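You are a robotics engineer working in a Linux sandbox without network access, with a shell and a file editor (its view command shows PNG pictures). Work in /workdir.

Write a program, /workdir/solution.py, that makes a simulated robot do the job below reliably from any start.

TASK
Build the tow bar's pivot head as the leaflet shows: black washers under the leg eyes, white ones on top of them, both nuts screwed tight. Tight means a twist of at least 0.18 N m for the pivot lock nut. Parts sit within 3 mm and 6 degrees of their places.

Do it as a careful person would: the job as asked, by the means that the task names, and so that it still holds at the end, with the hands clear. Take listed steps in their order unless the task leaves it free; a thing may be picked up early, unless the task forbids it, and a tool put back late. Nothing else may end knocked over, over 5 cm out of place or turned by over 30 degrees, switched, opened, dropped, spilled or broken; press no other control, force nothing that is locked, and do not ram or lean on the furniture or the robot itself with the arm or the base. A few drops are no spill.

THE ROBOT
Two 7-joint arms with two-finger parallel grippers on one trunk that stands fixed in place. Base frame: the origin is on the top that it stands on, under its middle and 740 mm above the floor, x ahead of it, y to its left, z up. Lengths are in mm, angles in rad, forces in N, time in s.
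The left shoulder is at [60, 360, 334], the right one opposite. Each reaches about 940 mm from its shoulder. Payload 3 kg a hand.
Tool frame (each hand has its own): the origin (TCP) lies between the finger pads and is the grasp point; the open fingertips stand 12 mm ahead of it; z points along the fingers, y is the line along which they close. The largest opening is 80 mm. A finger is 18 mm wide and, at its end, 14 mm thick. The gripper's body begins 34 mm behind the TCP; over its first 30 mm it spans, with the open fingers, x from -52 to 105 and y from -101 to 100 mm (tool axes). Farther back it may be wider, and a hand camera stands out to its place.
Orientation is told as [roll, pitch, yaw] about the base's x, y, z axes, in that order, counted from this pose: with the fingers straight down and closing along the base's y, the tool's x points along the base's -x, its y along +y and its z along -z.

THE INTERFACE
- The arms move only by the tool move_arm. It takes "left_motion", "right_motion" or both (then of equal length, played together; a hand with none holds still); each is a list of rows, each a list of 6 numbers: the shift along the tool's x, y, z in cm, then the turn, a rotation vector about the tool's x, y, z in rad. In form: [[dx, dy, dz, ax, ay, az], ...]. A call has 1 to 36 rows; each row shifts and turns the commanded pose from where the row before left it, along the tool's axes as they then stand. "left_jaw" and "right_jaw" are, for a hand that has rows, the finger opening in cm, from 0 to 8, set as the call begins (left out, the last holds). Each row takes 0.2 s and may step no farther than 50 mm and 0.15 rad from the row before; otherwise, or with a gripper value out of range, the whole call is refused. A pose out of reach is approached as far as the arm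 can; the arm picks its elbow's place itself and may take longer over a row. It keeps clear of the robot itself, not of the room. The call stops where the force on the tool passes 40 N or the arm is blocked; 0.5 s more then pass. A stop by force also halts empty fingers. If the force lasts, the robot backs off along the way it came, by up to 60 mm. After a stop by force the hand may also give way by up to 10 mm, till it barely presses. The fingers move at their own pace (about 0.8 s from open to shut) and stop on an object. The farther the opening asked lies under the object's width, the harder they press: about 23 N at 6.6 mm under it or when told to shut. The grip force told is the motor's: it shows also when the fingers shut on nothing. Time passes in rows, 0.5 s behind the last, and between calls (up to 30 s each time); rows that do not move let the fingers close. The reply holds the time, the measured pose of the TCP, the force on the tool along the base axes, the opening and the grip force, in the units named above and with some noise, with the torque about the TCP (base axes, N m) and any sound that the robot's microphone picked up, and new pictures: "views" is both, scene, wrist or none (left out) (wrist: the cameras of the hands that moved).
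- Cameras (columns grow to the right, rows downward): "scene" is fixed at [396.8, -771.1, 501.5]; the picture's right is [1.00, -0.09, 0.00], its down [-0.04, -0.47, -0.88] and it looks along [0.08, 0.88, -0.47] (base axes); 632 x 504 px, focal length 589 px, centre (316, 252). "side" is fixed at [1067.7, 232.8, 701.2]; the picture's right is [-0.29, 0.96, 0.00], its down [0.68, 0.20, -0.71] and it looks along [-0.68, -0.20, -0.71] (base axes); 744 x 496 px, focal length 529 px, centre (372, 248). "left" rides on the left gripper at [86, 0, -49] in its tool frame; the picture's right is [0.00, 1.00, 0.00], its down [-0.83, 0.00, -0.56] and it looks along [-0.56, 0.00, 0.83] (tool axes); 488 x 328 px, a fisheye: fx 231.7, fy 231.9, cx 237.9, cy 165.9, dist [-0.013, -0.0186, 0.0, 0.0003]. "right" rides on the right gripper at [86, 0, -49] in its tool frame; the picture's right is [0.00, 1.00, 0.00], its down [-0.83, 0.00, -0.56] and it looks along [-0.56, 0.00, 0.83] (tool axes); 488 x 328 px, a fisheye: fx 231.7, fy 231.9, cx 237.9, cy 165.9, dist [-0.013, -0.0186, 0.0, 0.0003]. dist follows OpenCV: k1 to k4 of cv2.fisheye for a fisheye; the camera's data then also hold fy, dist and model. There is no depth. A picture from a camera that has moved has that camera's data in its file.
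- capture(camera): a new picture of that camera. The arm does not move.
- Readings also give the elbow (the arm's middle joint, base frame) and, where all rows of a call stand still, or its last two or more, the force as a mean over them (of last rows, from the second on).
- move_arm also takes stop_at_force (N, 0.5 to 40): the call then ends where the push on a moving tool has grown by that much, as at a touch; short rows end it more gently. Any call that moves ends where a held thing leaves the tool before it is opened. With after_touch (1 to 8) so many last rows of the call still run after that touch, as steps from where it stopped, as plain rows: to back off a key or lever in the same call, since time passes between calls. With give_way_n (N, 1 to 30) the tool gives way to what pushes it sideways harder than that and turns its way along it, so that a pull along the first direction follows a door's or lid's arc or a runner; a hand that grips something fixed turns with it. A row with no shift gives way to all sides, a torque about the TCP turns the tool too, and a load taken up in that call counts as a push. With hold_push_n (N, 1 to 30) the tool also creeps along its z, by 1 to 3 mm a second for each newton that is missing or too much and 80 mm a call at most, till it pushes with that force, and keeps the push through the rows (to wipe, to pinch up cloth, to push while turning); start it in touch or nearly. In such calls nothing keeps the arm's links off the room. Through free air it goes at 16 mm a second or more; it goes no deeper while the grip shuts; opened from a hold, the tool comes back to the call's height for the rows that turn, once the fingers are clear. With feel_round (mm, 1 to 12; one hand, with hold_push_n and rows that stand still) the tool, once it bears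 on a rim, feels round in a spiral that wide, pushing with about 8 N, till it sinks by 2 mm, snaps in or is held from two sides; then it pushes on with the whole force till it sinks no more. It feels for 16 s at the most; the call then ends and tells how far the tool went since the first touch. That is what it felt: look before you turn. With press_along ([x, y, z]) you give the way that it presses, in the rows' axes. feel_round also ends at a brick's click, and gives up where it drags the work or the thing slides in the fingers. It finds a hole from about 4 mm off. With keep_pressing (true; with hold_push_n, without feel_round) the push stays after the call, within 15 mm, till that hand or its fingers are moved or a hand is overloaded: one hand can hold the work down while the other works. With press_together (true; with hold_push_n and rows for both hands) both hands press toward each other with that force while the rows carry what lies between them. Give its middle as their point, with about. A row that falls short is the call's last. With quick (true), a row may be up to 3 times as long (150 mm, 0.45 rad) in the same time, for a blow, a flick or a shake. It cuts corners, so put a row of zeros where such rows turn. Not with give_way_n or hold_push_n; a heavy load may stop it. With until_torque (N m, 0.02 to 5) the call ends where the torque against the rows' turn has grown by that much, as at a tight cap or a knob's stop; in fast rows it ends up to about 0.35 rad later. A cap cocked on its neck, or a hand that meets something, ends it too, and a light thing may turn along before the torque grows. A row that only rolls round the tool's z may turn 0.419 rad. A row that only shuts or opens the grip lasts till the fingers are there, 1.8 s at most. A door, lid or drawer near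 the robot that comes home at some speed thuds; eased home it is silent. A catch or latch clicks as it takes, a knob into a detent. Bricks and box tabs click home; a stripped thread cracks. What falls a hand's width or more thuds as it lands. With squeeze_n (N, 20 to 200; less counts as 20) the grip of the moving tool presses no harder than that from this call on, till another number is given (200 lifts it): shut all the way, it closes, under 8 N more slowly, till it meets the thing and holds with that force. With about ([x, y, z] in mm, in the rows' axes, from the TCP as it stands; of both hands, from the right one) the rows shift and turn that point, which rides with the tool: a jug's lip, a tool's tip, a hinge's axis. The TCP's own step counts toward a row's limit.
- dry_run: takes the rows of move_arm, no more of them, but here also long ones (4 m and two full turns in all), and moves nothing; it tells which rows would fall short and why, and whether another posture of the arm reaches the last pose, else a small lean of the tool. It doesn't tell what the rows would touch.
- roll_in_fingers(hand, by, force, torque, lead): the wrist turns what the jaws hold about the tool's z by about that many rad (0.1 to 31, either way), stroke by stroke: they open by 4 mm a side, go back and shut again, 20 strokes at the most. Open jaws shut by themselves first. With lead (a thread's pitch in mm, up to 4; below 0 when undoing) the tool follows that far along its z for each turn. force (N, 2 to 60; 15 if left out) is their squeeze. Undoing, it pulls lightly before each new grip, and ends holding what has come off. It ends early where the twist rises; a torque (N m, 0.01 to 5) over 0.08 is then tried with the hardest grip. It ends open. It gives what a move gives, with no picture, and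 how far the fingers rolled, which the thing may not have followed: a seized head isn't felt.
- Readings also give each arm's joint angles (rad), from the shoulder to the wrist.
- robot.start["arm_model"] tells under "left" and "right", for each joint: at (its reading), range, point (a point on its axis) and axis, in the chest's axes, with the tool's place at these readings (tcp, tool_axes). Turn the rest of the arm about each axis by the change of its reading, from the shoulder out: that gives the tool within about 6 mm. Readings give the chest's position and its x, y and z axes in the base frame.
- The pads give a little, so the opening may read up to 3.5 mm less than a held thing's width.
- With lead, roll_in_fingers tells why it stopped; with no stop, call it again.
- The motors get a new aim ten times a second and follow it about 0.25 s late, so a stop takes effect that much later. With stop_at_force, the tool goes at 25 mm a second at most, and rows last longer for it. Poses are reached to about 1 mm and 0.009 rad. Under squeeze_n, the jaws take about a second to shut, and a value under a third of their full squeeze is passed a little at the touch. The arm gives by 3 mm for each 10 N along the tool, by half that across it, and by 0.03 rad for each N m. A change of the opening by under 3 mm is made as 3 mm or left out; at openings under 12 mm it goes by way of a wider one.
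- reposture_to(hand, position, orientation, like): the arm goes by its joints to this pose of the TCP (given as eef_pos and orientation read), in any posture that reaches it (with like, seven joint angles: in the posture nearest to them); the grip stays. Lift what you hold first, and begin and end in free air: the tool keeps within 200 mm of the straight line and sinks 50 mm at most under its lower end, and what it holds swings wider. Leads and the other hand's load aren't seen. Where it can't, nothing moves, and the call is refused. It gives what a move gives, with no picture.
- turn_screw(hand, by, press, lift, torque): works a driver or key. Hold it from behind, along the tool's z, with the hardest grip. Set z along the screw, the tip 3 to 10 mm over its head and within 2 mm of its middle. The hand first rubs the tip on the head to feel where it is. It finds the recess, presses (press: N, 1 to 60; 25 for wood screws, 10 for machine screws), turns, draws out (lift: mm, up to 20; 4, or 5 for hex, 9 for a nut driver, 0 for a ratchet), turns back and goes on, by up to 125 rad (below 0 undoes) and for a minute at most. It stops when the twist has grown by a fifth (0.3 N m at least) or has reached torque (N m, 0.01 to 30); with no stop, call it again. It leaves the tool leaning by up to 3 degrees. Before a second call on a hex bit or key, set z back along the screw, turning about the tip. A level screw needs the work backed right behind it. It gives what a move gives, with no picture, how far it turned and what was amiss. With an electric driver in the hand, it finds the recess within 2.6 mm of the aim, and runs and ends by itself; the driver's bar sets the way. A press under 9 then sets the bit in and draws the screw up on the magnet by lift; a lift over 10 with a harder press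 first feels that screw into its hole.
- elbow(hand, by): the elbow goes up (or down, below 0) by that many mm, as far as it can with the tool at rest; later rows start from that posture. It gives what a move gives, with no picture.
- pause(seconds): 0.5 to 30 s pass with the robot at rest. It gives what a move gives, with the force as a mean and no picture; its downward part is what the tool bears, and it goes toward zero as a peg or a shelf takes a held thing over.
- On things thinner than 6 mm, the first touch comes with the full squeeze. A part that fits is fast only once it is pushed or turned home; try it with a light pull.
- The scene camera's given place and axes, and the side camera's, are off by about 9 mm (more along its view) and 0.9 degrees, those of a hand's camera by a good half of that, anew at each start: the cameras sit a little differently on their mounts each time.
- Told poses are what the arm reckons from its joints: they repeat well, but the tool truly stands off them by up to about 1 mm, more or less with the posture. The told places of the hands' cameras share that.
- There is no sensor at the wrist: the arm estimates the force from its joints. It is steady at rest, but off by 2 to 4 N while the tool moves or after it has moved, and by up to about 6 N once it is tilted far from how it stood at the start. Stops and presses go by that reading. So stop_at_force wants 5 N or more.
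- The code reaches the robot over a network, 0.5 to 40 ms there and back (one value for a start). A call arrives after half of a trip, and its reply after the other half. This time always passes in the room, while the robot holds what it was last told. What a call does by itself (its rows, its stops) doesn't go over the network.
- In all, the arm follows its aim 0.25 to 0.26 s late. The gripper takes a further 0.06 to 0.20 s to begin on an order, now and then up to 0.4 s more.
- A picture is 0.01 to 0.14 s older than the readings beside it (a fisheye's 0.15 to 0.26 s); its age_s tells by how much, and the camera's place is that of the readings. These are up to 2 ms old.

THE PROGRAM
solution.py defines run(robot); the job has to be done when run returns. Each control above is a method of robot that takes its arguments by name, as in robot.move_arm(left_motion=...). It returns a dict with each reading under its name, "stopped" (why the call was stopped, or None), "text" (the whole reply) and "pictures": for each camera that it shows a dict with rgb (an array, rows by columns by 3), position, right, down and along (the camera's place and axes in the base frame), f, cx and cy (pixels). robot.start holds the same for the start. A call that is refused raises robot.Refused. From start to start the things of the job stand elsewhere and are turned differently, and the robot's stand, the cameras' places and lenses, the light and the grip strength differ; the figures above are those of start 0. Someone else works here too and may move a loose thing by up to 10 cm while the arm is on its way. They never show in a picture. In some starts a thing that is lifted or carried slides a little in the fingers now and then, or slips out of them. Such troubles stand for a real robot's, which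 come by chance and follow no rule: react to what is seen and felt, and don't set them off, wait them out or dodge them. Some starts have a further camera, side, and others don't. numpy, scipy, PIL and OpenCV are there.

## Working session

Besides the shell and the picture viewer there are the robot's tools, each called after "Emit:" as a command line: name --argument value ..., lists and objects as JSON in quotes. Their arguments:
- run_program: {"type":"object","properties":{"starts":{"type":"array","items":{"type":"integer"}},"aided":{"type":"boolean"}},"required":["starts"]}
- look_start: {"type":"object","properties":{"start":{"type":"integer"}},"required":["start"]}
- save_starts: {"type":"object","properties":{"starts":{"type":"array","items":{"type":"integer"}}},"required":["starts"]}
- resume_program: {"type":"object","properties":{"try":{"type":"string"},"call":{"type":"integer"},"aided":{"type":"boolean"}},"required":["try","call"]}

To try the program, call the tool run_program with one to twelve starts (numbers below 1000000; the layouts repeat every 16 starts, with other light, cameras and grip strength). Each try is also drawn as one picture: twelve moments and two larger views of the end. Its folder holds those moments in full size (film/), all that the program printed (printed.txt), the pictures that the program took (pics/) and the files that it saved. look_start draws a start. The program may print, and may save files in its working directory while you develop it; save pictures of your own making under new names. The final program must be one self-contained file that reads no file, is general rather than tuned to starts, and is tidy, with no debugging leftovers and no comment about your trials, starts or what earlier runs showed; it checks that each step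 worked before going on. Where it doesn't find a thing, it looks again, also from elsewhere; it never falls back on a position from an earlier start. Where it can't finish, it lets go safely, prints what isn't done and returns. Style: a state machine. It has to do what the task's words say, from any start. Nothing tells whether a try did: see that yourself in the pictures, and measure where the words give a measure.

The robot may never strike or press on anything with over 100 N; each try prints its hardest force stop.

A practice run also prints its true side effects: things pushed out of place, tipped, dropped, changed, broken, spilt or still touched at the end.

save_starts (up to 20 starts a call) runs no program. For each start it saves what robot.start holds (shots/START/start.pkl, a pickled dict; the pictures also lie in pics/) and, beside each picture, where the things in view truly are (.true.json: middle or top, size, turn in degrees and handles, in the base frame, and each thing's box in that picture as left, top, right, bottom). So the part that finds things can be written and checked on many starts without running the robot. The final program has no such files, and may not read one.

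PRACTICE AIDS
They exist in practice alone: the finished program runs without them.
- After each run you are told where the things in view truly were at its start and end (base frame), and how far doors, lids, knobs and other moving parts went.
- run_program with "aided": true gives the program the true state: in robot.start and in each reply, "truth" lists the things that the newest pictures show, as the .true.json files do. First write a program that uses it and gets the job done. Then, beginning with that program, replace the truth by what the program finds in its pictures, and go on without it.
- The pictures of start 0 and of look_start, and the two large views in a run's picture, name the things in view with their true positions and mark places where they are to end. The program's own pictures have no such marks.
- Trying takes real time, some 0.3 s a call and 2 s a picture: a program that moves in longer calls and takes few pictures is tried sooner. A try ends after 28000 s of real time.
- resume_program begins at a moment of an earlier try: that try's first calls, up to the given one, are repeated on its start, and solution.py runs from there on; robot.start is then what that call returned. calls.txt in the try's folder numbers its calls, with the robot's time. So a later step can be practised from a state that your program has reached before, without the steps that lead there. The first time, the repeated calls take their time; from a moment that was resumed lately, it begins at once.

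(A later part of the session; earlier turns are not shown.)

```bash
            yaws = (downhill, downhill + 180)
        across = np.linspace(kind.width / 2 + 3, opening / 2 + 15, 8)
        prints = grid(np.linspace(-10, 10, 9), np.append(across, -across), [0])
        room, boxes, ranked = self.obstacles(), hand_boxes(opening), []
        for (rank, foot), yaw, lean in product(enumerate(feet), yaws, [0] if kind.thin else [0, -30, -45]):
            pose = wound(Pose(foot, yaw, lean)).back(TIP)
            ground = foot * (1, 1, 0) + place[2] * UP + prints @ Pose(foot, yaw).axes.T
            cost = (clutter(self.close_ups, ground) + 0.15 * rank - lean / 30
                    + 0.3 * ramp(clearance(pose, boxes, room), 25, 3) + 0.5 * self.tries[self.mark(pose)]
                    + 0.25 * (kind is LEG and yaw > place[3]) + abs(pose.yaw - self.arm.pose.yaw) / 2000)
            ranked.append((cost, pose))
        return [pose for _, pose in sorted(ranked, key=lambda entry: entry[0])]

    def mark(self, pose):
        """What tells one way of gripping the part from the others."""
        return round(apart(pose.p, self.part) / 13 + 0.1), round(pose.yaw / 15) % 12

    def grasp(self):
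        """Comes down on the part by touch and grips it."""
        self.attempt(f"grip the {self.kind.name}", 16)
        kind, arm, opening = self.kind, self.arm, self.kind.width + 11
        pose = next((pose for pose in self.grasps(opening)
                     if self.travel(pose.back(35), opening, then=[pose])), None)
        if pose is None:
            return State.DRAG if kind.thin else self.rule_out(self.part)
        place, share = fit([self.picture()], kind, self.part, kind.leeway(1.5, 0, 1))
        note("  above", pose.p, pose.yaw, pose.lean, "moved", place - self.part, share, pic=True)  #D
        if share < 0.33 or apart(place, self.part) > 3:
            return State.CHOOSE
        pose, self.part = pose.moved(place[:3] - self.part[:3]), place
        if arm.home_in(pose.back(24)) and not arm.lower(15, pose.axes[:, 2], step=3):
            arm.lower(9, pose.axes[:, 2], step=1)
        note("  down", arm.p - pose.p, bool(arm.reply["stopped"]), arm.reply["left_contact_force"])  #D
        depth = max(-kind.tips, 0) if tilt_of(place) < 8 else 0
        if arm.p[2] - pose.p[2] > depth + 2.2:
            self.tries[self.mark(pose)] += 1
            arm.move(pose.back(35), step=10)
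            return State.CHOOSE
        if arm.reply["stopped"]:
            arm.move(arm.pose.moved(0.4 * UP))
        arm.set_jaws(0, gently=kind.thin)
        self.held = place_from((place[:3] - arm.p) @ arm.axes, arm.axes.T @ axes_of(place))
        note("  gripped", arm.width, arm.reply["left_grip_force"], self.held)  #D
        self.held[1], self.held[4] = 0, 0
        self.held[3] = 90 * round(self.held[3] / 90) if kind.period else 0
        self.drop_leads(place)
        self.emptied.append(place)
        if not self.holds():
            self.tries[self.mark(pose)] += 1
            return State.RECOVER
        arm.move(arm.pose.back(15), step=5)
        return State.CARRY if kind is self.step.kind and abs(self.held[5]) < 8 else State.SET_DOWN

    # ----- putting it on -----

    def see_in_hand(self, picture, leeway):
        """Finds the part between the fingers; tells the share of its edges that fit."""
        inside = picture.in_hand(self.arm.p, self.arm.axes)
        spread = np.array(self.kind.leeway(1, 0.5, 1, 2)) * leeway
        place, share = fit([inside], self.kind, self.held, spread, (2 * leeway + 1, 2.5, 2, 1.5))
        note("  in hand", place, "moved", place - self.held, share)  #D
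        return place, share

    def hand_over_seat(self, height):
        """The hand's poses that hold the part level over its seat, its underside at that height."""
        origin = point_of(self.yoke, (self.step.x, 0, height))
        if self.kind.period:
            yaws = self.step.yaw - self.held[3] + np.arange(0, 360, self.kind.period)
        else:
            yaws = (180 if self.step.x > 0 else 0) + np.array([0, -15, 15, -30, 30, 180])
        poses = [Pose(origin, self.yoke[3] + yaw, self.held[5]) for yaw in yaws]
        return [wound(pose.moved(-pose.axes @ self.held[:3])) for pose in poses]

    def carry(self):
        """Brings the part over its seat, and checks its place in the hand and the yoke's."""
        self.attempt(f"bring the {self.kind.name} to the yoke", 16)
        if not any(map(self.travel, self.hand_over_seat(BOLT_TOP + 10))):
            return State.SET_DOWN
        picture = self.picture()
        held, share = self.see_in_hand(picture, 1)
        if share < 0.4:
            held, share = best([(held, share), self.see_in_hand(picture, 3), self.see_in_hand(picture, 6)])
        if share > 0.3:
            self.held = held
        if share <= 0.3 or abs(held[5]) > (4 if self.kind is NUT else 8):
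            return State.SET_DOWN
        return State.INSERT if self.follow_yoke([picture]) else State.LOCATE

    def insert(self):
        """Lowers the part over its pin or bolt, feeling for the hole where it catches."""
        self.attempt(f"fit the {self.kind.name}", 8)
        step, arm, self.felt_home = self.step, self.arm, False
        above = min(self.hand_over_seat(step.entry + 3), key=lambda pose: abs(pose.yaw - arm.pose.yaw))
        clear = above.moved((BOLT_TOP - step.entry) * UP)
        bottom = max(above.p[2] - (step.entry + 3 - step.seat) - 1.5, LOWEST_TCP)
        if step.entry < BOLT_TOP and arm.move(clear, step=8):
            arm.lower(BOLT_TOP - step.entry - 3, step=4)
        if self.holds() and not arm.reply["stopped"] and arm.home_in(above):
            for again in range(3):
                if again:
                    arm.feel_for_hole(3)
                    note("  felt", self.underside(), (arm.p - above.p)[:2], arm.reply["left_contact_force"])  #D
                for reach, pace in ((6, 1), (80, 2)):
                    left = arm.pose.p[2] - bottom
                    if left > 0.3 and self.holds() and arm.lower(min(reach, left), step=pace):
                        break
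                note("  lowered", self.underside(), bool(arm.reply["stopped"]), arm.reply["left_contact_force"], (arm.p - above.p)[:2])  #D
                if not self.holds():
                    break
                if self.underside() < step.home and (again or step.kind is not NUT):
                    self.felt_home = True
                    return State.SCREW if step.kind is NUT else State.RELEASE
        if not self.holds():
            return State.RECOVER
        arm.move(arm.pose.at(clear.p[2]), step=5)
        return State.CARRY

    def turn_nut(self, angle, **controls):
        """Turns the nut on by up to that angle, with a new grip first if the wrist needs room."""
        arm, middle = self.arm, easy_yaw(self.arm.p)
        if arm.pose.yaw - (middle - WRIST_SWING) < 12:
            arm.set_jaws(NUT.width + 11)
            arm.roll(-60 * ((middle + WRIST_SWING - arm.pose.yaw) // 60))
            arm.set_jaws(0)
        return arm.roll(min(angle, arm.pose.yaw - (middle - WRIST_SWING)), THREAD_LEAD, **controls)

    def jaws_forced(self, by):
        """Whether the nut, by holding fast, has forced the jaws so far apart."""
        self.flats = min(self.flats, self.arm.width)
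        return self.arm.width > self.flats + by

    def screw(self):
        """Runs the nut down till it is nearly on its washer."""
        self.flats = self.arm.width
        left = (min(self.underside(), THREAD_START) - self.step.seat - 0.7) / THREAD_LEAD * 360
        while left > 2 and self.holds() and not self.jaws_forced(0.5):
            self.attempt("run the nut down", 120)
            left -= self.turn_nut(left, until_torque=0.2)
            note("  stroke", left, self.underside(), self.arm.width, self.arm.reply["left_contact_force"], self.arm.reply["stopped"])  #D
        return State.TIGHTEN

    def tighten(self):
        """Turns on in small steps till the nut forces the jaws apart, and measures the twist."""
        arm, earlier = self.arm, self.attempt("tighten the nut", 12)
        for _ in range(250):
            if arm.width < NUT.width - 4:
                self.felt_home = False
                return State.RECOVER
            if self.jaws_forced(0.7):
                break
            self.turn_nut(4)
        spread, twist = arm.width - self.flats, arm.twist()
        arm.set_jaws(NUT.width + 11)
        twist -= arm.twist()
        note("  tight", _, twist, spread, self.flats, self.underside())  #D
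        if twist < TIGHT + 0.02 and earlier < 3:
            arm.roll(-4.5 * spread - 2)
            arm.set_jaws(0)
            return State.TIGHTEN
        if twist < TIGHT:
            self.faults.append(f"a nut took a twist of only {twist:.2f} N m")
        return State.RELEASE

    def release(self):
        self.let_go()
        return State.PRESS if self.kind is WHITE else State.VERIFY

    def press(self):
        """Pushes the washer home with the fingertips, which also feel whether it is there."""
        arm, seated = self.arm, self.step.seat + self.kind.height + TIP
        arm.move(arm.pose.at(seated + 9), step=8)
        arm.set_jaws(28)
        for again in range(3):
            if again:
                arm.feel_for_hole(2.5)
            arm.lower(arm.pose.p[2] - seated + 3.5)
            note("  pressed", arm.p[2] - seated, arm.reply["left_contact_force"])  #D
            if arm.p[2] < seated + 1.9:
                break
        rise = arm.p[2] - seated
        self.felt_home = rise < 1.9
        return State.VERIFY if rise > -2.2 else State.SEARCH

    def verify(self):
        """Looks whether the part sits in its place, and the leg on that side points its way."""
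        step, kind = self.step, self.kind
        earlier = self.attempt(f"see the {kind.name} in its place", 12)
        self.arm.move(self.arm.pose.at(max(self.arm.pose.p[2], BOLT_TOP) + 25), step=10)
        target = point_of(self.yoke, (step.x, 0, step.seat + kind.height))
        yaw = self.yoke[3] + (180 if step.x > 0 else 0) + (0, 30, -30)[earlier % 3]
        pictures = self.look_twice(target, 170 - target[2], (38, 26, 14), yaw)
        if not pictures or not self.follow_yoke(pictures):
            return State.LOCATE
        self.leg = self.askew_leg(pictures)
        if self.leg is not None and earlier < 4:
            return State.STRAIGHTEN
        seat = self.seat_of(step)
        place, quality = assess(pictures, kind, seat, kind.leeway(1.5, 1, 3, 2))
        note("  seated", place - seat, quality, self.felt_home)  #D
        if quality < 0.65 or not self.felt_home:
            guesses = (seat + np.append(rise * UP, (0, 0, 0)) for rise in range(4, 25, 4))
            caught, merit = best(assess(pictures, kind, guess, kind.leeway(2, 2, 4, 5)) for guess in guesses)
            note("  caught?", caught - seat, merit)  #D
            if merit > max(quality + 0.1, 0.85) and caught[2] > seat[2] + 3:
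                self.part, self.close_ups = caught, pictures
                return State.GRASP
            if quality < 0.72 and earlier < 2:
                return State.VERIFY
            if quality < (0.5 if self.felt_home else 0.72):
                return State.SEARCH
        if self.leg is not None:
            self.faults.append("a leg stands askew")
        self.done, self.ruled_out = self.done + 1, []
        self.tries.clear()
        return State.CHOOSE

    def leg_step(self):
        """The step that has put a leg on the present step's bolt, if any has."""
        return next((step for step in LEG_STEPS if step.x == self.step.x and step in STEPS[:self.done + 1]), None)

    def askew_leg(self, pictures):
        """The place of the leg on the present step's bolt, if it does not point its way."""
        if not self.leg_step():
            return None
        seat = self.seat_of(self.leg_step())
        guesses = (seat + (0, 0, 0, turn, 0, 0) for turn in range(-24, 25, 6))
        leg, quality = best(assess(pictures, LEG, guess, LEG.leeway(0.7, 1, 3, 2)) for guess in guesses)
        note("  leg", leg - seat, quality)  #D
        return leg if quality > 0.7 and abs(leg[3] - seat[3]) > 3 else None

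    # ----- when something is amiss -----

    def straighten(self):
        """Takes a leg by its shank and swings it to where it belongs."""
        arm, grip = self.arm, (0, -62, LEG.tips + TIP)
        swing = self.seat_of(self.leg_step())[3] - self.leg[3]
        now = self.leg * (1, 1, 1, 1, 0, 0)
        for side in (90, -90):
            start = wound(Pose(point_of(now, grip), now[3] + side))
            end = Pose(point_of(now + (0, 0, 0, swing, 0, 0), grip), start.yaw + swing)
            if self.travel(start.back(25), LEG.width + 14, then=[start, end], look=False):
                if not arm.lower(25, step=3):
                    arm.set_jaws(0, gently=True)
                    arm.move(end, step=2)
                    arm.set_jaws(LEG.width + 11)
                break
        return State.VERIFY

    def lanes(self):
        """Shifts over bare bench that would bring the part into the open, the shortest first."""
        pictures, room, boxes, lanes = self.close_ups + self.scan, self.obstacles(), hand_boxes(60), []
        for angle in range(0, 360, 5):
            for length in range(45, 170, 10):
                goal = self.part[:3] + length * heading(angle)
                if apart(goal, OTHER_SHOULDER) > CRAMPED and self.on_bench(goal) and any(
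                        clearance(Pose(goal + TIP * UP, yaw), boxes, room) > 10 for yaw in range(0, 360, 45)):
                    radius = self.kind.radius
                    strips = [grid(x + spaced(0, 8, 2), spaced(-radius, radius, 3), [0])
                              for x in np.arange(radius + 8, max(length + radius, 100), 10)]
                    lane = self.part[:3] + np.array(strips) @ Pose(goal, angle).axes.T
                    if clutter(pictures, lane).max() < 0.1:
                        lanes.append(length * heading(angle))
                    break
        return sorted(lanes, key=np.linalg.norm)

    def drag(self):
        """Draws a washer that the hand cannot get at into the open, under one fingertip."""
        self.attempt(f"get at the {self.kind.name}", 5)
        arm, top, lanes = self.arm, self.part[:3] + self.kind.height * UP, self.lanes()
        note("  lanes", [(round(bearing(l)), round(np.linalg.norm(l))) for l in lanes])  #D
        for (lean, inset), lane, side in product(((0, 0), (-35, 4), (-45, 7), (-45, 10), (-49, 10)), lanes, (90, -90)):
            pose = wound(Pose(top, bearing(lane) + side, lean))
            tip = pose.axes @ (-9 * bool(lean), 0, TIP)
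            pose = pose.moved(tip + inset * heading(pose.yaw) + 47 * unit(lane))
            pull = lane - 40 * unit(lane)
            if self.travel(pose.moved(20 * UP), 80, then=[pose, pose.moved(pull)], look=False):
                break
        else:
            return self.rule_out(self.part)
        if arm.home_in(pose.moved(7 * UP)):
            arm.lower(12, step=1)
        note("  touch", pose.p, pose.yaw, lean, inset, lane, arm.p - pose.p, arm.reply["left_contact_force"])  #D
        if arm.p[2] - pose.p[2] < 2.5:
            arm.move(arm.pose.moved(-1.2 * UP))
            arm.set_jaws(0, gently=True)
            note("  shut", arm.p - pose.p, arm.reply["left_contact_force"], arm.width)  #D
            arm.move(arm.pose.moved(pull), step=6)
            note("  pulled", arm.p - pose.p, arm.reply["left_contact_force"])  #D
        arm.move(arm.pose.moved(40 * UP), step=10)
        self.drop_leads(self.part)
        self.emptied.append(self.part)
        return State.SEARCH

    def patch(self):
        """Points that cover the ground that the part and the fingers need."""
        radius = np.linalg.norm(self.kind.hull[:, :2] - (0, self.kind.grips[0]), axis=1).max() + 24
        points = grid(spaced(-radius, radius, 4), spaced(-radius, radius, 4), [0])
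        return points[np.linalg.norm(points, axis=1) < radius]

    def bare_spots(self):
        """Places well apart that the last survey showed bare, the nearest first."""
        spots = point_of(self.yoke, grid(np.arange(-340, 341, 20), np.arange(-120, 141, 20), [0]))
        room, boxes, chosen = self.obstacles(), hand_boxes(60), []
        spots = spots[clutter(self.scan, spots[:, None] + self.patch()) < 0.04]
        for spot in sorted(spots, key=lambda spot: apart(spot, self.arm.p)):
            if (apart(spot, OTHER_SHOULDER) > CRAMPED + 50 and apart(spot, SHOULDER) < REACH - 70
                    and self.on_bench(spot) and not self.under_legs(spot, 65)
                    and all(apart(spot, other) > 50 for other in chosen)
                    and any(clearance(Pose(spot + TIP * UP, self.yoke[3] + turn), boxes, room) > 15
                            for turn in (0, 90, 180))):
                chosen.append(spot)
        return chosen

    def set_down(self):
        """Lays the part level on a bare spot, to be gripped anew when it is due."""
        self.attempt(f"lay the {self.kind.name} down", 8)
        arm, lean, patch = self.arm, float(np.clip(self.held[5], -48, 20)), self.patch()
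        middle = point_of(self.held, (0, self.kind.grips[0], 0))
        for spot in self.bare_spots():
            picture = self.look_at(spot, 150, (16, 28))
            if not picture or np.nansum(seen([picture], "clutter", spot + patch)) > 0.05 * len(patch):
                continue
            poses = (wound(Pose(spot, arm.pose.yaw + turn, lean)) for turn in (0, 45, -45, 90, -90, 180))
            poses = (pose.moved(-pose.axes @ middle) for pose in poses)
            if any(self.travel(pose.moved(25 * UP), then=[pose.moved(5 * UP)], look=False) for pose in poses):
                arm.lower(31)
                note("  set down", spot, arm.p, lean, self.underside(), bool(arm.reply["stopped"]))  #D
                place = place_from(arm.p + arm.axes @ self.held[:3], arm.axes @ axes_of(self.held))
                self.leads_for(self.kind).append((place * (1, 1, 0, 1, 0, 0), 1.1))
                self.let_go()
                arm.move(arm.pose.back(40), step=10)
                return State.CHOOSE
        if self.holds():
            raise Stuck(f"found no bare spot for the {self.kind.name}")
        return State.RECOVER

    def recover(self):
        """Opens the hand, which has missed or lost the part."""
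        self.attempt(f"keep hold of the {self.kind.name}", 10)
        note("  recover", self.arm.p, self.arm.width, extra=self.arm.reply)  #D
        self.felt_home = False
        if self.kind is self.step.kind and apart(self.arm.p, self.seat_of(self.step)) < 6 - self.kind.grips[-1]:
            return State.RELEASE
        self.let_go()
        self.arm.move(self.arm.pose.back(40), step=10)
        return State.SEARCH

    def search(self):
        """Looks about below the hand for a part that is no longer where it was."""
        self.attempt(f"find the {self.kind.name} again", 12)
        self.arm.move(self.arm.pose.at(max(self.arm.pose.p[2], BOLT_TOP + 25)), step=10)
        pictures = self.look_twice(self.arm.p * (1, 1, 0), 230, (32, 20, 8))
        self.add_leads(self.kind, [self.loose_in(picture) for picture in pictures], 0.04)
        self.emptied, self.ruled_out = self.emptied + [self.arm.p], []
        note("  looked about", pic=True)  #D
        return State.CHOOSE

    def locate(self):
        """Finds the yoke anew where it is no longer seen in its place."""
        yaw = self.yoke[3] - 90 * (self.attempt("find the yoke again", 6) % 3)
        pictures = self.look_twice(point_of(self.yoke, (0, 40, 30)), 230, (30, 20, 8), yaw)
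        guesses = [self.yoke, *(place * (1, 1, 0, 1, 0, 0) for place, _ in finds(pictures, YOKE, 3))]
        yoke, share = best(fit(pictures, YOKE, guess, YOKE.leeway(8, 0, 4), (10, 7, 5, 3, 2, 1.5))
                           for guess in guesses if pictures)
        note("  located", yoke, share, pic=True)  #D
        if share < 0.5:
            return State.RECOVER if self.held is not None and not self.holds() else State.LOCATE
        self.yoke = yoke
        return State.VERIFY if self.held is None else State.CARRY

    # ----- the end -----

    def finish(self):
        self.arm.move(self.arm.pose.at(220))
        if self.faults:
            print("The pivot head is put together, but", " and ".join(self.faults))
        else:
            print("The pivot head is built and both nuts are tight.")

    def give_up(self):
        print(f"Stopped: {'; '.join(self.faults)}.",
              "Not done:", ", ".join(step.kind.name for step in STEPS[self.done:]))
        if self.held is not None and self.holds():
            self.arm.lower(max(self.underside(), 0) + 2, step=3)
        self.let_go()
        self.arm.move(self.arm.pose.at(max(self.arm.pose.p[2], 200)), step=15)


def run(robot):
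    robot = Spy(robot)  #D
    Job(robot).run()
EOF
python3 - <<'EOF'
p='/workdir/dev/debug.py'; s=open(p).read()
s=s.replace('''("stopped in", "mean force", "in reach", "went since")''','''("stopped in", "mean force", "in reach", "went since", "leant", "fall short", "stops so", "heard", "joints allow")''')
s=s.replace('''if "sound" in line or "heard" in line: note("  !!", s.n, line)''','''if "sound" in line or "heard" in line: note("  !!", s.n, line)
                if "leant" in line or "approached as far" in line: note("  !!", s.n, line, reply.get("left_eef_pos"), reply.get("left_elbow"))''')
s=s.replace('''if who not in ("settle", "fit_leaning", "fit_flat"):''','''if who not in ("settle", "assess"):''')
s=s.replace('''        K = {s.kind.name: s.kind for s in STEPS}; d["leads"] = {K[k]: v for k, v in d["leads"].items()}
''','''        K = {s.kind.name: s.kind for s in STEPS}; d["leads"] = {K[k]: v for k, v in d["leads"].items()}; d["kind"] = K[d["kind"]]
''').replace("d.update(state=state.name,","d.update(state=state.name, kind=job.kind.name,")
open(p,'w').write(s)
EOF
sed -i "s/'FINISH','LOCATE')/'FINISH','LOCATE','DRAG','SEARCH','STRAIGHTEN')/" dev/lg.py; python3 dev/build.py; python3 -m pyflakes solution.py 2>&1 | head
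```

```text
1545 lines
python3.13: No module named pyflakes
```

```bash
cd /workdir && wc -l src/* dev/*.py && cat src/c_job.py | head -520
```

```text
   480 src/a_vision.py
   237 src/b_arm.py
   762 src/c_job.py
    11 dev/build.py
    20 dev/data.py
    66 dev/debug.py
    30 dev/e1.py
    29 dev/e2.py
    25 dev/e3.py
    63 dev/e4.py
    32 dev/e5.py
    17 dev/e6.py
    13 dev/e7.py
    18 dev/e8.py
    24 dev/e9.py
    67 dev/fit0.py
    32 dev/g1.py
    39 dev/geo.py
     1 dev/hook.py
    15 dev/lg.py
    64 dev/mlib.py
    16 dev/mont.py
    21 dev/off.py
    10 dev/pv.py
    11 dev/res.py
    66 dev/v0.py
    23 dev/x1.py
     7 dev/x2.py
    66 dev/xlib.py
  2265 total


# ---------------------------------------------------------------------------------------------
# The job
# ---------------------------------------------------------------------------------------------

@dataclass(frozen=True)
class Step:
    """A part to be put on the yoke, in the yoke's frame."""
    kind: Kind
    x: float          # of its hole
    seat: float       # height of its underside once it is in place
    entry: float      # height of the pin, bolt or bushing that it has to fit over
    home: float       # once its underside is lower than this, it is well on
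    yaw: float = 0.0


def pair(kind, seat, entry, home, splay=0.0):
    return [Step(kind, side * BOLT_X, seat, entry, home, side * splay) for side in (1, -1)]


LEG_STEPS = pair(LEG, 16, BUSHING_TOP, 21, SPLAY)
STEPS = [Step(BUMPER, 0, 12, PIN_TOP, 14),
         *pair(BUSHING, 12, BOLT_TOP, 14.5),
         *pair(BLACK, 12, BUSHING_TOP, 36),
         *LEG_STEPS,
         *pair(WHITE, 39, BUSHING_TOP, 46),
         Step(PLATE, 0, 43, BOLT_TOP, 46),
         *pair(WASHER, 51, BOLT_TOP, 56),
         *pair(NUT, 54, BOLT_TOP, 68)]

# Camera places (x, y) and the hand's yaw that together cover the bench in front of the robot.
SCAN = [(525, 295, -45), (290, 130, -45), (120, -75, -45), (225, -190, -45), (420, 0, -45),
        (600, 200, -45), (330, -90, -135), (390, -305, -225), (580, -115, -225), (415, 5, -215)]
SCAN_ROUNDS = [(280, 0, 0), (215, 0, 0), (240, 50, 40), (190, 20, -60)]  # height and shift

LOWEST_TCP = BOLT_TOP - 31.5  # any lower, and the gripper's body would meet a bolt
CRAMPED = 180.0               # this near the idle arm's base, the hand cannot stand upright
THREAD_START, THREAD_LEAD = 66.2, 2.0
WRIST_SWING = 130
TIGHT = 0.18


class State(Enum):
    PREPARE = auto()
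    SURVEY = auto()
    CALIBRATE = auto()
    CHOOSE = auto()
    INSPECT = auto()
    GRASP = auto()
    CARRY = auto()
    INSERT = auto()
    SCREW = auto()
    TIGHTEN = auto()
    RELEASE = auto()
    PRESS = auto()
    VERIFY = auto()
    STRAIGHTEN = auto()
    DRAG = auto()
    SET_DOWN = auto()
    RECOVER = auto()
    SEARCH = auto()
    LOCATE = auto()
    FINISH = auto()
    GIVE_UP = auto()


class Stuck(Exception):
    """The job cannot go on."""


class Job:
    """One method for each state; each returns the state that follows."""

    def __init__(self, robot):
        self.robot, self.arm = robot, Arm(robot)
        self.mount, self.bench = np.zeros(6), None  # the camera's mount error, the bench's colour
        self.yoke, self.leaflet = None, None
        self.done, self.tries = 0, Counter()        # steps done, attempts within the present one
        self.scan, self.leads = [], {}              # the last survey, places where parts may lie
        self.emptied, self.ruled_out = [], []       # where parts were taken, or looked for in vain
        self.kind, self.part = STEPS[0].kind, None  # the part that is being fetched, its place
        self.close_ups, self.looks = [], 0
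        self.held = None                            # the part's place in the hand
        self.felt_home = False
        self.flats = NUT.width                      # the jaws' opening on the nut's flats
        self.leg = None                             # the place of a leg that stands askew
        self.faults = []

    def run(self):
        state = State.PREPARE
        while state:
            state = hook(self, state)  #D
            try:
                state = getattr(self, state.name.lower())()
            except (Stuck, self.robot.Refused) as trouble:
                self.faults.append(str(trouble))
                state = None if state is State.GIVE_UP else State.GIVE_UP

    # ----- what the states share -----

    @property
    def step(self):
        return STEPS[self.done]

    def attempt(self, what, limit):
        """Counts an attempt within the present step and tells how many came before it."""
        self.tries[what] += 1
        if self.tries[what] > limit:
            raise Stuck(f"could not {what}")
        return self.tries[what] - 1

    def seat_of(self, step):
        return np.array([*point_of(self.yoke, (step.x, 0, step.seat)), self.yoke[3] + step.yaw, 0, 0])

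    def bodies(self, steps):
        return [point_of(self.seat_of(step), step.kind.hull) for step in steps]

    def obstacles(self):
        points = [ROBOT_POINTS, *(body[len(body) // 2::3] for body in self.bodies(STEPS[:self.done]))]
        if self.yoke is not None:
            points.append(point_of(self.yoke, YOKE_POINTS))
        if self.leaflet:
            points.append(leaflet_points(*self.leaflet))
        return np.vstack(points)

    def under_legs(self, point, margin):
        """Whether a point of the bench is within that margin of where the legs go."""
        return np.hypot(*(np.vstack(self.bodies(LEG_STEPS))[:, :2] - point[:2]).T).min() < margin

    def on_bench(self, point):
        """Whether a point lies where the work is done: within reach and before the leaflet."""
        if self.leaflet and (point[:3] - self.leaflet[0]) @ self.leaflet[1] > -10:
            return False
        return apart(point, SHOULDER) < REACH + 30 and apart(point, OTHER_SHOULDER) > 85

    def holds(self):
        return -3.5 < self.arm.width - self.kind.width < 2.5

    def underside(self):
        return self.arm.p[2] + self.arm.axes[2] @ self.held[:3]

    def picture(self):
        """The last picture, less what the part in the hand hides."""
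        picture = Picture(self.arm.shot, self.mount, self.bench)
        if self.held is None:
            return picture
        return picture.without(self.arm.p + point_of(self.held, self.kind.hull) @ self.arm.axes.T)

    def loose_in(self, picture):
        """The same picture, less the parts that are on the yoke by now."""
        return picture.without(*self.bodies(STEPS[:self.done]))

    def way_to(self, goal, opening, then=()):
        """A path to the goal that clears the room and that the arm can follow, or None."""
        if not all(map(within_reach, (goal, *then))):
            return None
        here, room, boxes = self.arm.pose, self.obstacles(), hand_boxes(opening)
        if min(clearance(pose, boxes, room) for pose in (goal, *then)) < 3:
            return None
        lowest = 65
        if self.held is not None:
            load = point_of(self.held, self.kind.hull)
            boxes = np.vstack([boxes, [[load.min(axis=0), load.max(axis=0)]]])
            lowest = max(lowest, 50 - load[:, 2].min())
        heights = sorted({max(here.p[2], goal.p[2], z) for z in (lowest, lowest + 45, 200)})
        ways = [[here.at(z), goal.at(z)] for z in heights]
        if self.yoke is not None:
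            hub, middle = point_of(self.yoke, (0, 0, heights[-1])), easy_yaw(self.yoke)
            turn = [Pose(hub, np.clip(end.yaw, middle - 145, middle + 145), end.lean)
                    for end in (here, goal)]
            ways.append([here.at(hub[2]), *turn, goal.at(hub[2])])
        least = min(7, *(clearance(pose, boxes, room) - 1 for pose in (here, goal)))
        for way in ways:
            if (all(clearance(pose, boxes, room) > max(least, 1) for pose in between(way, 15, 8))
                    and self.arm.can_go([*way, goal, *then])):
                return [*way, goal]
        return None

    def travel(self, goal, opening=None, then=(), look=True):
        """Goes to the goal, if there is a way, and takes a picture there."""
        if self.held is not None and not self.holds():
            return False
        self.arm.take_place()
        way = self.way_to(goal, opening or self.arm.width, then)
        jaws = {"left_jaw": opening / 10} if opening else {}
        pace = 40 if self.held is None else 25
        return bool(way) and self.arm.move(*way, look=look, step=pace, **jaws)

    def look_at(self, target, height, angles, yaw=None, unlike=None):
        """A picture of the target from the first side and angle that the hand can take up."""
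        yaw = self.arm.pose.yaw if yaw is None else yaw
        turns = (0, -30, 30, -60, 60, -90, 90, -120, 120, -150, 150, 180)
        poses = [wound(view(target, yaw + turn, height, angle, aside))
                 for aside, angle, turn in product((0, 35, -35), angles, turns)]
        for pose in sorted(poses, key=grazes_mast):
            sight = unit(pose.p + pose.axes @ LENS - target)
            if unlike and sight @ unit(unlike.p - target) > np.cos(np.radians(18)):
                continue
            if self.travel(pose):
                return self.picture()
        return None

    def look_twice(self, target, height, angles, yaw=None):
        """Pictures of the target from up to two directions."""
        first = self.look_at(target, height, angles, yaw)
        second = first and self.look_at(target, height, angles[::-1], unlike=first)
        return [picture for picture in (first, second) if picture]

    def leads_for(self, kind):
        """The places, each with a score, at which a part of that kind may still lie."""
        if kind not in self.leads:
            self.leads[kind] = []
            self.add_leads(kind, self.scan, 0.03, self.emptied)
        return self.leads[kind]

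    def add_leads(self, kind, pictures, least, barred=()):
        self.leads_for(kind).extend(
            (place, score) for place, score in finds(pictures, kind, 5)
            if score > least and self.on_bench(place) and all(apart(place, at) > 22 for at in barred))

    def drop_leads(self, place):
        self.leads[self.kind] = [lead for lead in self.leads_for(self.kind) if apart(lead[0], place) > 22]

    def rule_out(self, *places):
        for place in places:
            self.ruled_out.append(place)
            self.drop_leads(place)
        return State.CHOOSE

    def follow_yoke(self, pictures):
        """Corrects the yoke's place by these pictures; tells whether they show it there."""
        yoke, share = fit(pictures, YOKE, self.yoke, YOKE.leeway(1.5, 0, 0.6))
        note("  yoke", (yoke - self.yoke)[[0, 1, 3]], share, pic=True)  #D
        if share > 0.35:
            self.yoke = yoke
        return share > 0.35

    def let_go(self):
        self.arm.set_jaws(max(self.kind.width + 11, self.arm.width))
        self.held = None

    # ----- finding the yoke -----

    def prepare(self):
        self.arm.park_other()
        self.arm.set_jaws(60)
        return State.SURVEY

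    def survey(self):
        """Takes pictures all over the bench, each round from other places."""
        earlier = self.attempt("find the next part", 6) + (self.done > 0)
        height, *shift = SCAN_ROUNDS[earlier % len(SCAN_ROUNDS)]
        shots = []
        for x, y, yaw in SCAN:
            if self.travel(view(np.array([x + shift[0], y + shift[1], 0.0]), yaw, height, 0)):
                shots.append(self.arm.shot)
            else: note("no survey from", x, y)  #D
        if not shots:
            return State.SURVEY
        if self.bench is None:
            self.bench = bench_colour(shots)
        self.scan = [self.loose_in(Picture(shot, self.mount, self.bench)) for shot in shots]
        self.leads, self.emptied, self.ruled_out = {}, [], []
        return State.CALIBRATE if self.yoke is None else State.CHOOSE

    def calibrate(self):
        """Measures the yoke's place and the camera's mount together, from three sides."""
        rough, score = best(finds(self.scan, YOKE, 1))
        if score < 0.15:
            return State.SURVEY
        self.yoke = rough * (1, 1, 0, 1, 0, 0)
        self.leaflet = find_leaflet(self.scan, self.yoke)
        target = point_of(self.yoke, (0, 40, 30))
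        sides = [[self.look_at(target, height, [angle], self.yoke[3] + turn) for height, angle in views]
                 for turn, views in ((-180, ((200, 22), (135, 30))), (-90, ((200, 38), (140, 28))),
                                     (0, ((200, 22), (135, 30))))]
        high, low = ([picture for picture in row if picture] for row in zip(*sides))
        far = [p for p in self.scan if apart(p.p, target) < 260 and p.shows(p.project(target))]

        def scene(pictures):
            return lambda at: [(p.with_mount(at[6:]), YOKE.edges, at[:6]) for p in pictures]

        guess, spread = np.append(self.yoke, self.mount), [10, 10, 0, 3, 0, 0, 6, 6, 6, 0.6, 0.6, 0.6]
        values = adjust(scene(far + high), guess, spread, (14, 14, 14, 10, 8, 6))[0]
        values, share = adjust(scene(far + high + low), guess, spread, (8, 6, 4, 3, 2, 1.5, 1.5), values)
        note("calibrated", self.yoke[[0, 1, 3]], values, share, len(high), len(low), self.bench)  #D
        if share < 0.6:
            self.yoke = None
            return State.SURVEY
        self.yoke, self.mount = values[:6], values[6:]
        self.scan = [picture.with_mount(self.mount) for picture in self.scan + high]
        self.leaflet = find_leaflet(self.scan, self.yoke) or self.leaflet
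        note("leaflet", *(self.leaflet or ()))  #D
        return State.CHOOSE

    # ----- fetching a part -----

    def choose(self):
        """Picks the likeliest place of the next part, or of a washer that the legs would cover."""
        if self.done == len(STEPS):
            return State.FINISH
        self.looks = 0
        if self.step == LEG_STEPS[0]:
            self.part, score = best(lead for lead in self.leads_for(WASHER) if self.under_legs(lead[0], 40))
            if score > 0.15:
                self.kind = WASHER
                return State.INSPECT
        self.kind = self.step.kind
        self.part, score = best(self.leads_for(self.kind))
        note(self.kind.name, [(round(s, 2), *p[:2].round().astype(int).tolist()) for p, s in sorted(self.leads[self.kind], key=lambda l: -l[1])[:3]])  #D
        if self.part is None or score < 0.12 and (self.emptied or len(self.ruled_out) > 10):
            return State.SURVEY
        return State.INSPECT

    def inspect(self):
        """Measures the part from two sides, and makes sure that it is what it seemed."""
        self.attempt(f"make out a {self.kind.name}", 70)
        kind, middle = self.kind, self.kind.bounds.mean(axis=0)
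        yaw = self.arm.pose.yaw + 90 * self.looks
        self.looks += 1
        first = self.look_at(point_of(self.part, middle), 160, (22, 32, 42), yaw)
        if not first:
            return self.rule_out(self.part)
        first = self.loose_in(first)
        near = [m for m in blobs(first, kind, self.part[2], 12) if apart(m, self.part) < 25]
        rough, score = best(settle(first, kind, m) for m in [self.part[:3], *near])
        second = score > 0.04 and self.look_at(point_of(rough, middle), 115, (42, 20, 48), unlike=first)
        if not second:
            note("  nothing there", score, pic=True)  #D
            self.add_leads(kind, [first], 0.12, self.ruled_out)
            return self.rule_out(self.part)
        self.close_ups = [first, self.loose_in(second)]
        place, quality = self.measure(rough)
        if quality > 1.05:
            self.drop_leads(self.part)
            self.part = place
            self.leads_for(kind).append((place, 1.0))
            return State.GRASP
        if quality > 0.6 and self.looks < 3 + (quality > 0.9):
            self.part = rough
            return State.INSPECT
        self.add_leads(kind, self.close_ups, 0.12, self.ruled_out)
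        return self.rule_out(self.part, rough)

    def measure(self, rough):
        """The part's place by the close-ups, and the quality of the fit."""
        kind, pictures = self.kind, self.close_ups
        place, quality = fit_flat(pictures, kind, rough)
        note("  flat", place, quality, pic=True)  #D
        if kind.thin:
            leaning, merit = fit_leaning(pictures, kind, rough)
            note("  leaning", leaning, merit)  #D
            if merit > quality + 0.1 and tilt_of(leaning) > 8:
                return leaning, merit
        level = min(LEVELS, key=lambda z: abs(z - place[2]))
        if abs(level - place[2]) < 2.5:
            place[2] = level
            place = fit(pictures, kind, place, kind.leeway(3, 0, 3))[0]
        return place, quality * (0 <= place[2] < 60)

    def grasps(self, opening):
        """The hand's poses that would grip the part, those with most room for the fingers first."""
        kind, place = self.kind, self.part
        feet = [point_of(place, (0, grip, kind.tips)) for grip in kind.grips]
        yaws = np.array(kind.sides or range(0, 360, 15), float)
        yaws += flats_of_nut(self.close_ups, place) if kind is NUT else place[3]
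        if tilt_of(place) > 8:
            downhill = bearing(axes_of(place)[:, 2])
            drop = kind.width / 2 * np.sin(np.radians(tilt_of(place)))
            feet = [place[:3] + 6 * heading(downhill) - min(4, drop - 1) * UP]
            yaws = (downhill, downhill + 180)
        across = np.linspace(kind.width / 2 + 3, opening / 2 + 15, 8)
        prints = grid(np.linspace(-10, 10, 9), np.append(across, -across), [0])
        room, boxes, ranked = self.obstacles(), hand_boxes(opening), []
        for (rank, foot), yaw, lean in product(enumerate(feet), yaws, [0] if kind.thin else [0, -30, -45]):
            pose = wound(Pose(foot, yaw, lean)).back(TIP)
            ground = foot * (1, 1, 0) + place[2] * UP + prints @ Pose(foot, yaw).axes.T
            cost = (clutter(self.close_ups, ground) + 0.15 * rank - lean / 30
                    + 0.3 * ramp(clearance(pose, boxes, room), 25, 3) + 0.5 * self.tries[self.mark(pose)]
                    + 0.25 * (kind is LEG and yaw > place[3]) + abs(pose.yaw - self.arm.pose.yaw) / 2000)
            ranked.append((cost, pose))
        return [pose for _, pose in sorted(ranked, key=lambda entry: entry[0])]

    def mark(self, pose):
        """What tells one way of gripping the part from the others."""
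        return round(apart(pose.p, self.part) / 13 + 0.1), round(pose.yaw / 15) % 12

    def grasp(self):
        """Comes down on the part by touch and grips it."""
        self.attempt(f"grip the {self.kind.name}", 16)
        kind, arm, opening = self.kind, self.arm, self.kind.width + 11
        pose = next((pose for pose in self.grasps(opening)
                     if self.travel(pose.back(35), opening, then=[pose])), None)
        if pose is None:
            return State.DRAG if kind.thin else self.rule_out(self.part)
        place, share = fit([self.picture()], kind, self.part, kind.leeway(1.5, 0, 1))
        note("  above", pose.p, pose.yaw, pose.lean, "moved", place - self.part, share, pic=True)  #D
        if share < 0.33 or apart(place, self.part) > 3:
            return State.CHOOSE
        pose, self.part = pose.moved(place[:3] - self.part[:3]), place
        if arm.home_in(pose.back(24)) and not arm.lower(15, pose.axes[:, 2], step=3):
            arm.lower(9, pose.axes[:, 2], step=1)
        note("  down", arm.p - pose.p, bool(arm.reply["stopped"]), arm.reply["left_contact_force"])  #D
        depth = max(-kind.tips, 0) if tilt_of(place) < 8 else 0
        if arm.p[2] - pose.p[2] > depth + 2.2:
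            self.tries[self.mark(pose)] += 1
            arm.move(pose.back(35), step=10)
            return State.CHOOSE
        if arm.reply["stopped"]:
            arm.move(arm.pose.moved(0.4 * UP))
        arm.set_jaws(0, gently=kind.thin)
        self.held = place_from((place[:3] - arm.p) @ arm.axes, arm.axes.T @ axes_of(place))
        note("  gripped", arm.width, arm.reply["left_grip_force"], self.held)  #D
        self.held[1], self.held[4] = 0, 0
        self.held[3] = 90 * round(self.held[3] / 90) if kind.period else 0
        self.drop_leads(place)
        self.emptied.append(place)
        if not self.holds():
            self.tries[self.mark(pose)] += 1
            return State.RECOVER
        arm.move(arm.pose.back(15), step=5)
        return State.CARRY if kind is self.step.kind and abs(self.held[5]) < 8 else State.SET_DOWN

    # ----- putting it on -----

    def see_in_hand(self, picture, leeway):
        """Finds the part between the fingers; tells the share of its edges that fit."""
        inside = picture.in_hand(self.arm.p, self.arm.axes)
        spread = np.array(self.kind.leeway(1, 0.5, 1, 2)) * leeway
        place, share = fit([inside], self.kind, self.held, spread, (2 * leeway + 1, 2.5, 2, 1.5))
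        note("  in hand", place, "moved", place - self.held, share)  #D
        return place, share

    def hand_over_seat(self, height):
        """The hand's poses that hold the part level over its seat, its underside at that height."""
        origin = point_of(self.yoke, (self.step.x, 0, height))
        if self.kind.period:
            yaws = self.step.yaw - self.held[3] + np.arange(0, 360, self.kind.period)
        else:
            yaws = (180 if self.step.x > 0 else 0) + np.array([0, -15, 15, -30, 30, 180])
        poses = [Pose(origin, self.yoke[3] + yaw, self.held[5]) for yaw in yaws]
        return [wound(pose.moved(-pose.axes @ self.held[:3])) for pose in poses]

    def carry(self):
        """Brings the part over its seat, and checks its place in the hand and the yoke's."""
        self.attempt(f"bring the {self.kind.name} to the yoke", 16)
        if not any(map(self.travel, self.hand_over_seat(BOLT_TOP + 10))):
            return State.SET_DOWN
        picture = self.picture()
        held, share = self.see_in_hand(picture, 1)
        if share < 0.4:
            held, share = best([(held, share), self.see_in_hand(picture, 3), self.see_in_hand(picture, 6)])
        if share > 0.3:
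            self.held = held
        if share <= 0.3 or abs(held[5]) > (4 if self.kind is NUT else 8):
            return State.SET_DOWN
        return State.INSERT if self.follow_yoke([picture]) else State.LOCATE

    def insert(self):
        """Lowers the part over its pin or bolt, feeling for the hole where it catches."""
        self.attempt(f"fit the {self.kind.name}", 8)
        step, arm, self.felt_home = self.step, self.arm, False
        above = min(self.hand_over_seat(step.entry + 3), key=lambda pose: abs(pose.yaw - arm.pose.yaw))
        clear = above.moved((BOLT_TOP - step.entry) * UP)
        bottom = max(above.p[2] - (step.entry + 3 - step.seat) - 1.5, LOWEST_TCP)
        if step.entry < BOLT_TOP and arm.move(clear, step=8):
            arm.lower(BOLT_TOP - step.entry - 3, step=4)
        if self.holds() and not arm.reply["stopped"] and arm.home_in(above):
            for again in range(3):
                if again:
                    arm.feel_for_hole(3)
                    note("  felt", self.underside(), (arm.p - above.p)[:2], arm.reply["left_contact_force"])  #D
                for reach, pace in ((6, 1), (80, 2)):
                    left = arm.pose.p[2] - bottom
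                    if left > 0.3 and self.holds() and arm.lower(min(reach, left), step=pace):
                        break
                note("  lowered", self.underside(), bool(arm.reply["stopped"]), arm.reply["left_contact_force"], (arm.p - above.p)[:2])  #D
                if not self.holds():
                    break
                if self.underside() < step.home and (again or step.kind is not NUT):
                    self.felt_home = True
                    return State.SCREW if step.kind is NUT else State.RELEASE
        if not self.holds():
            return State.RECOVER
        arm.move(arm.pose.at(clear.p[2]), step=5)
        return State.CARRY

    def turn_nut(self, angle, **controls):
        """Turns the nut on by up to that angle, with a new grip first if the wrist needs room."""
        arm, middle = self.arm, easy_yaw(self.arm.p)
        if arm.pose.yaw - (middle - WRIST_SWING) < 12:
            arm.set_jaws(NUT.width + 11)
            arm.roll(-60 * ((middle + WRIST_SWING - arm.pose.yaw) // 60))
            arm.set_jaws(0)
        return arm.roll(min(angle, arm.pose.yaw - (middle - WRIST_SWING)), THREAD_LEAD, **controls)

    def jaws_forced(self, by):
        """Whether the nut, by holding fast, has forced the jaws so far apart."""
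        self.flats = min(self.flats, self.arm.width)
        return self.arm.width > self.flats + by

    def screw(self):
        """Runs the nut down till it is nearly on its washer."""
        self.flats = self.arm.width
        left = (min(self.underside(), THREAD_START) - self.step.seat - 0.7) / THREAD_LEAD * 360
        while left > 2 and self.holds() and not self.jaws_forced(0.5):
            self.attempt("run the nut down", 120)
            left -= self.turn_nut(left, until_torque=0.2)
            note("  stroke", left, self.underside(), self.arm.width, self.arm.reply["left_contact_force"], self.arm.reply["stopped"])  #D
        return State.TIGHTEN

    def tighten(self):
        """Turns on in small steps till the nut forces the jaws apart, and measures the twist."""
        arm, earlier = self.arm, self.attempt("tighten the nut", 12)
        for _ in range(250):
            if arm.width < NUT.width - 4:
                self.felt_home = False
                return State.RECOVER
            if self.jaws_forced(0.7):
```

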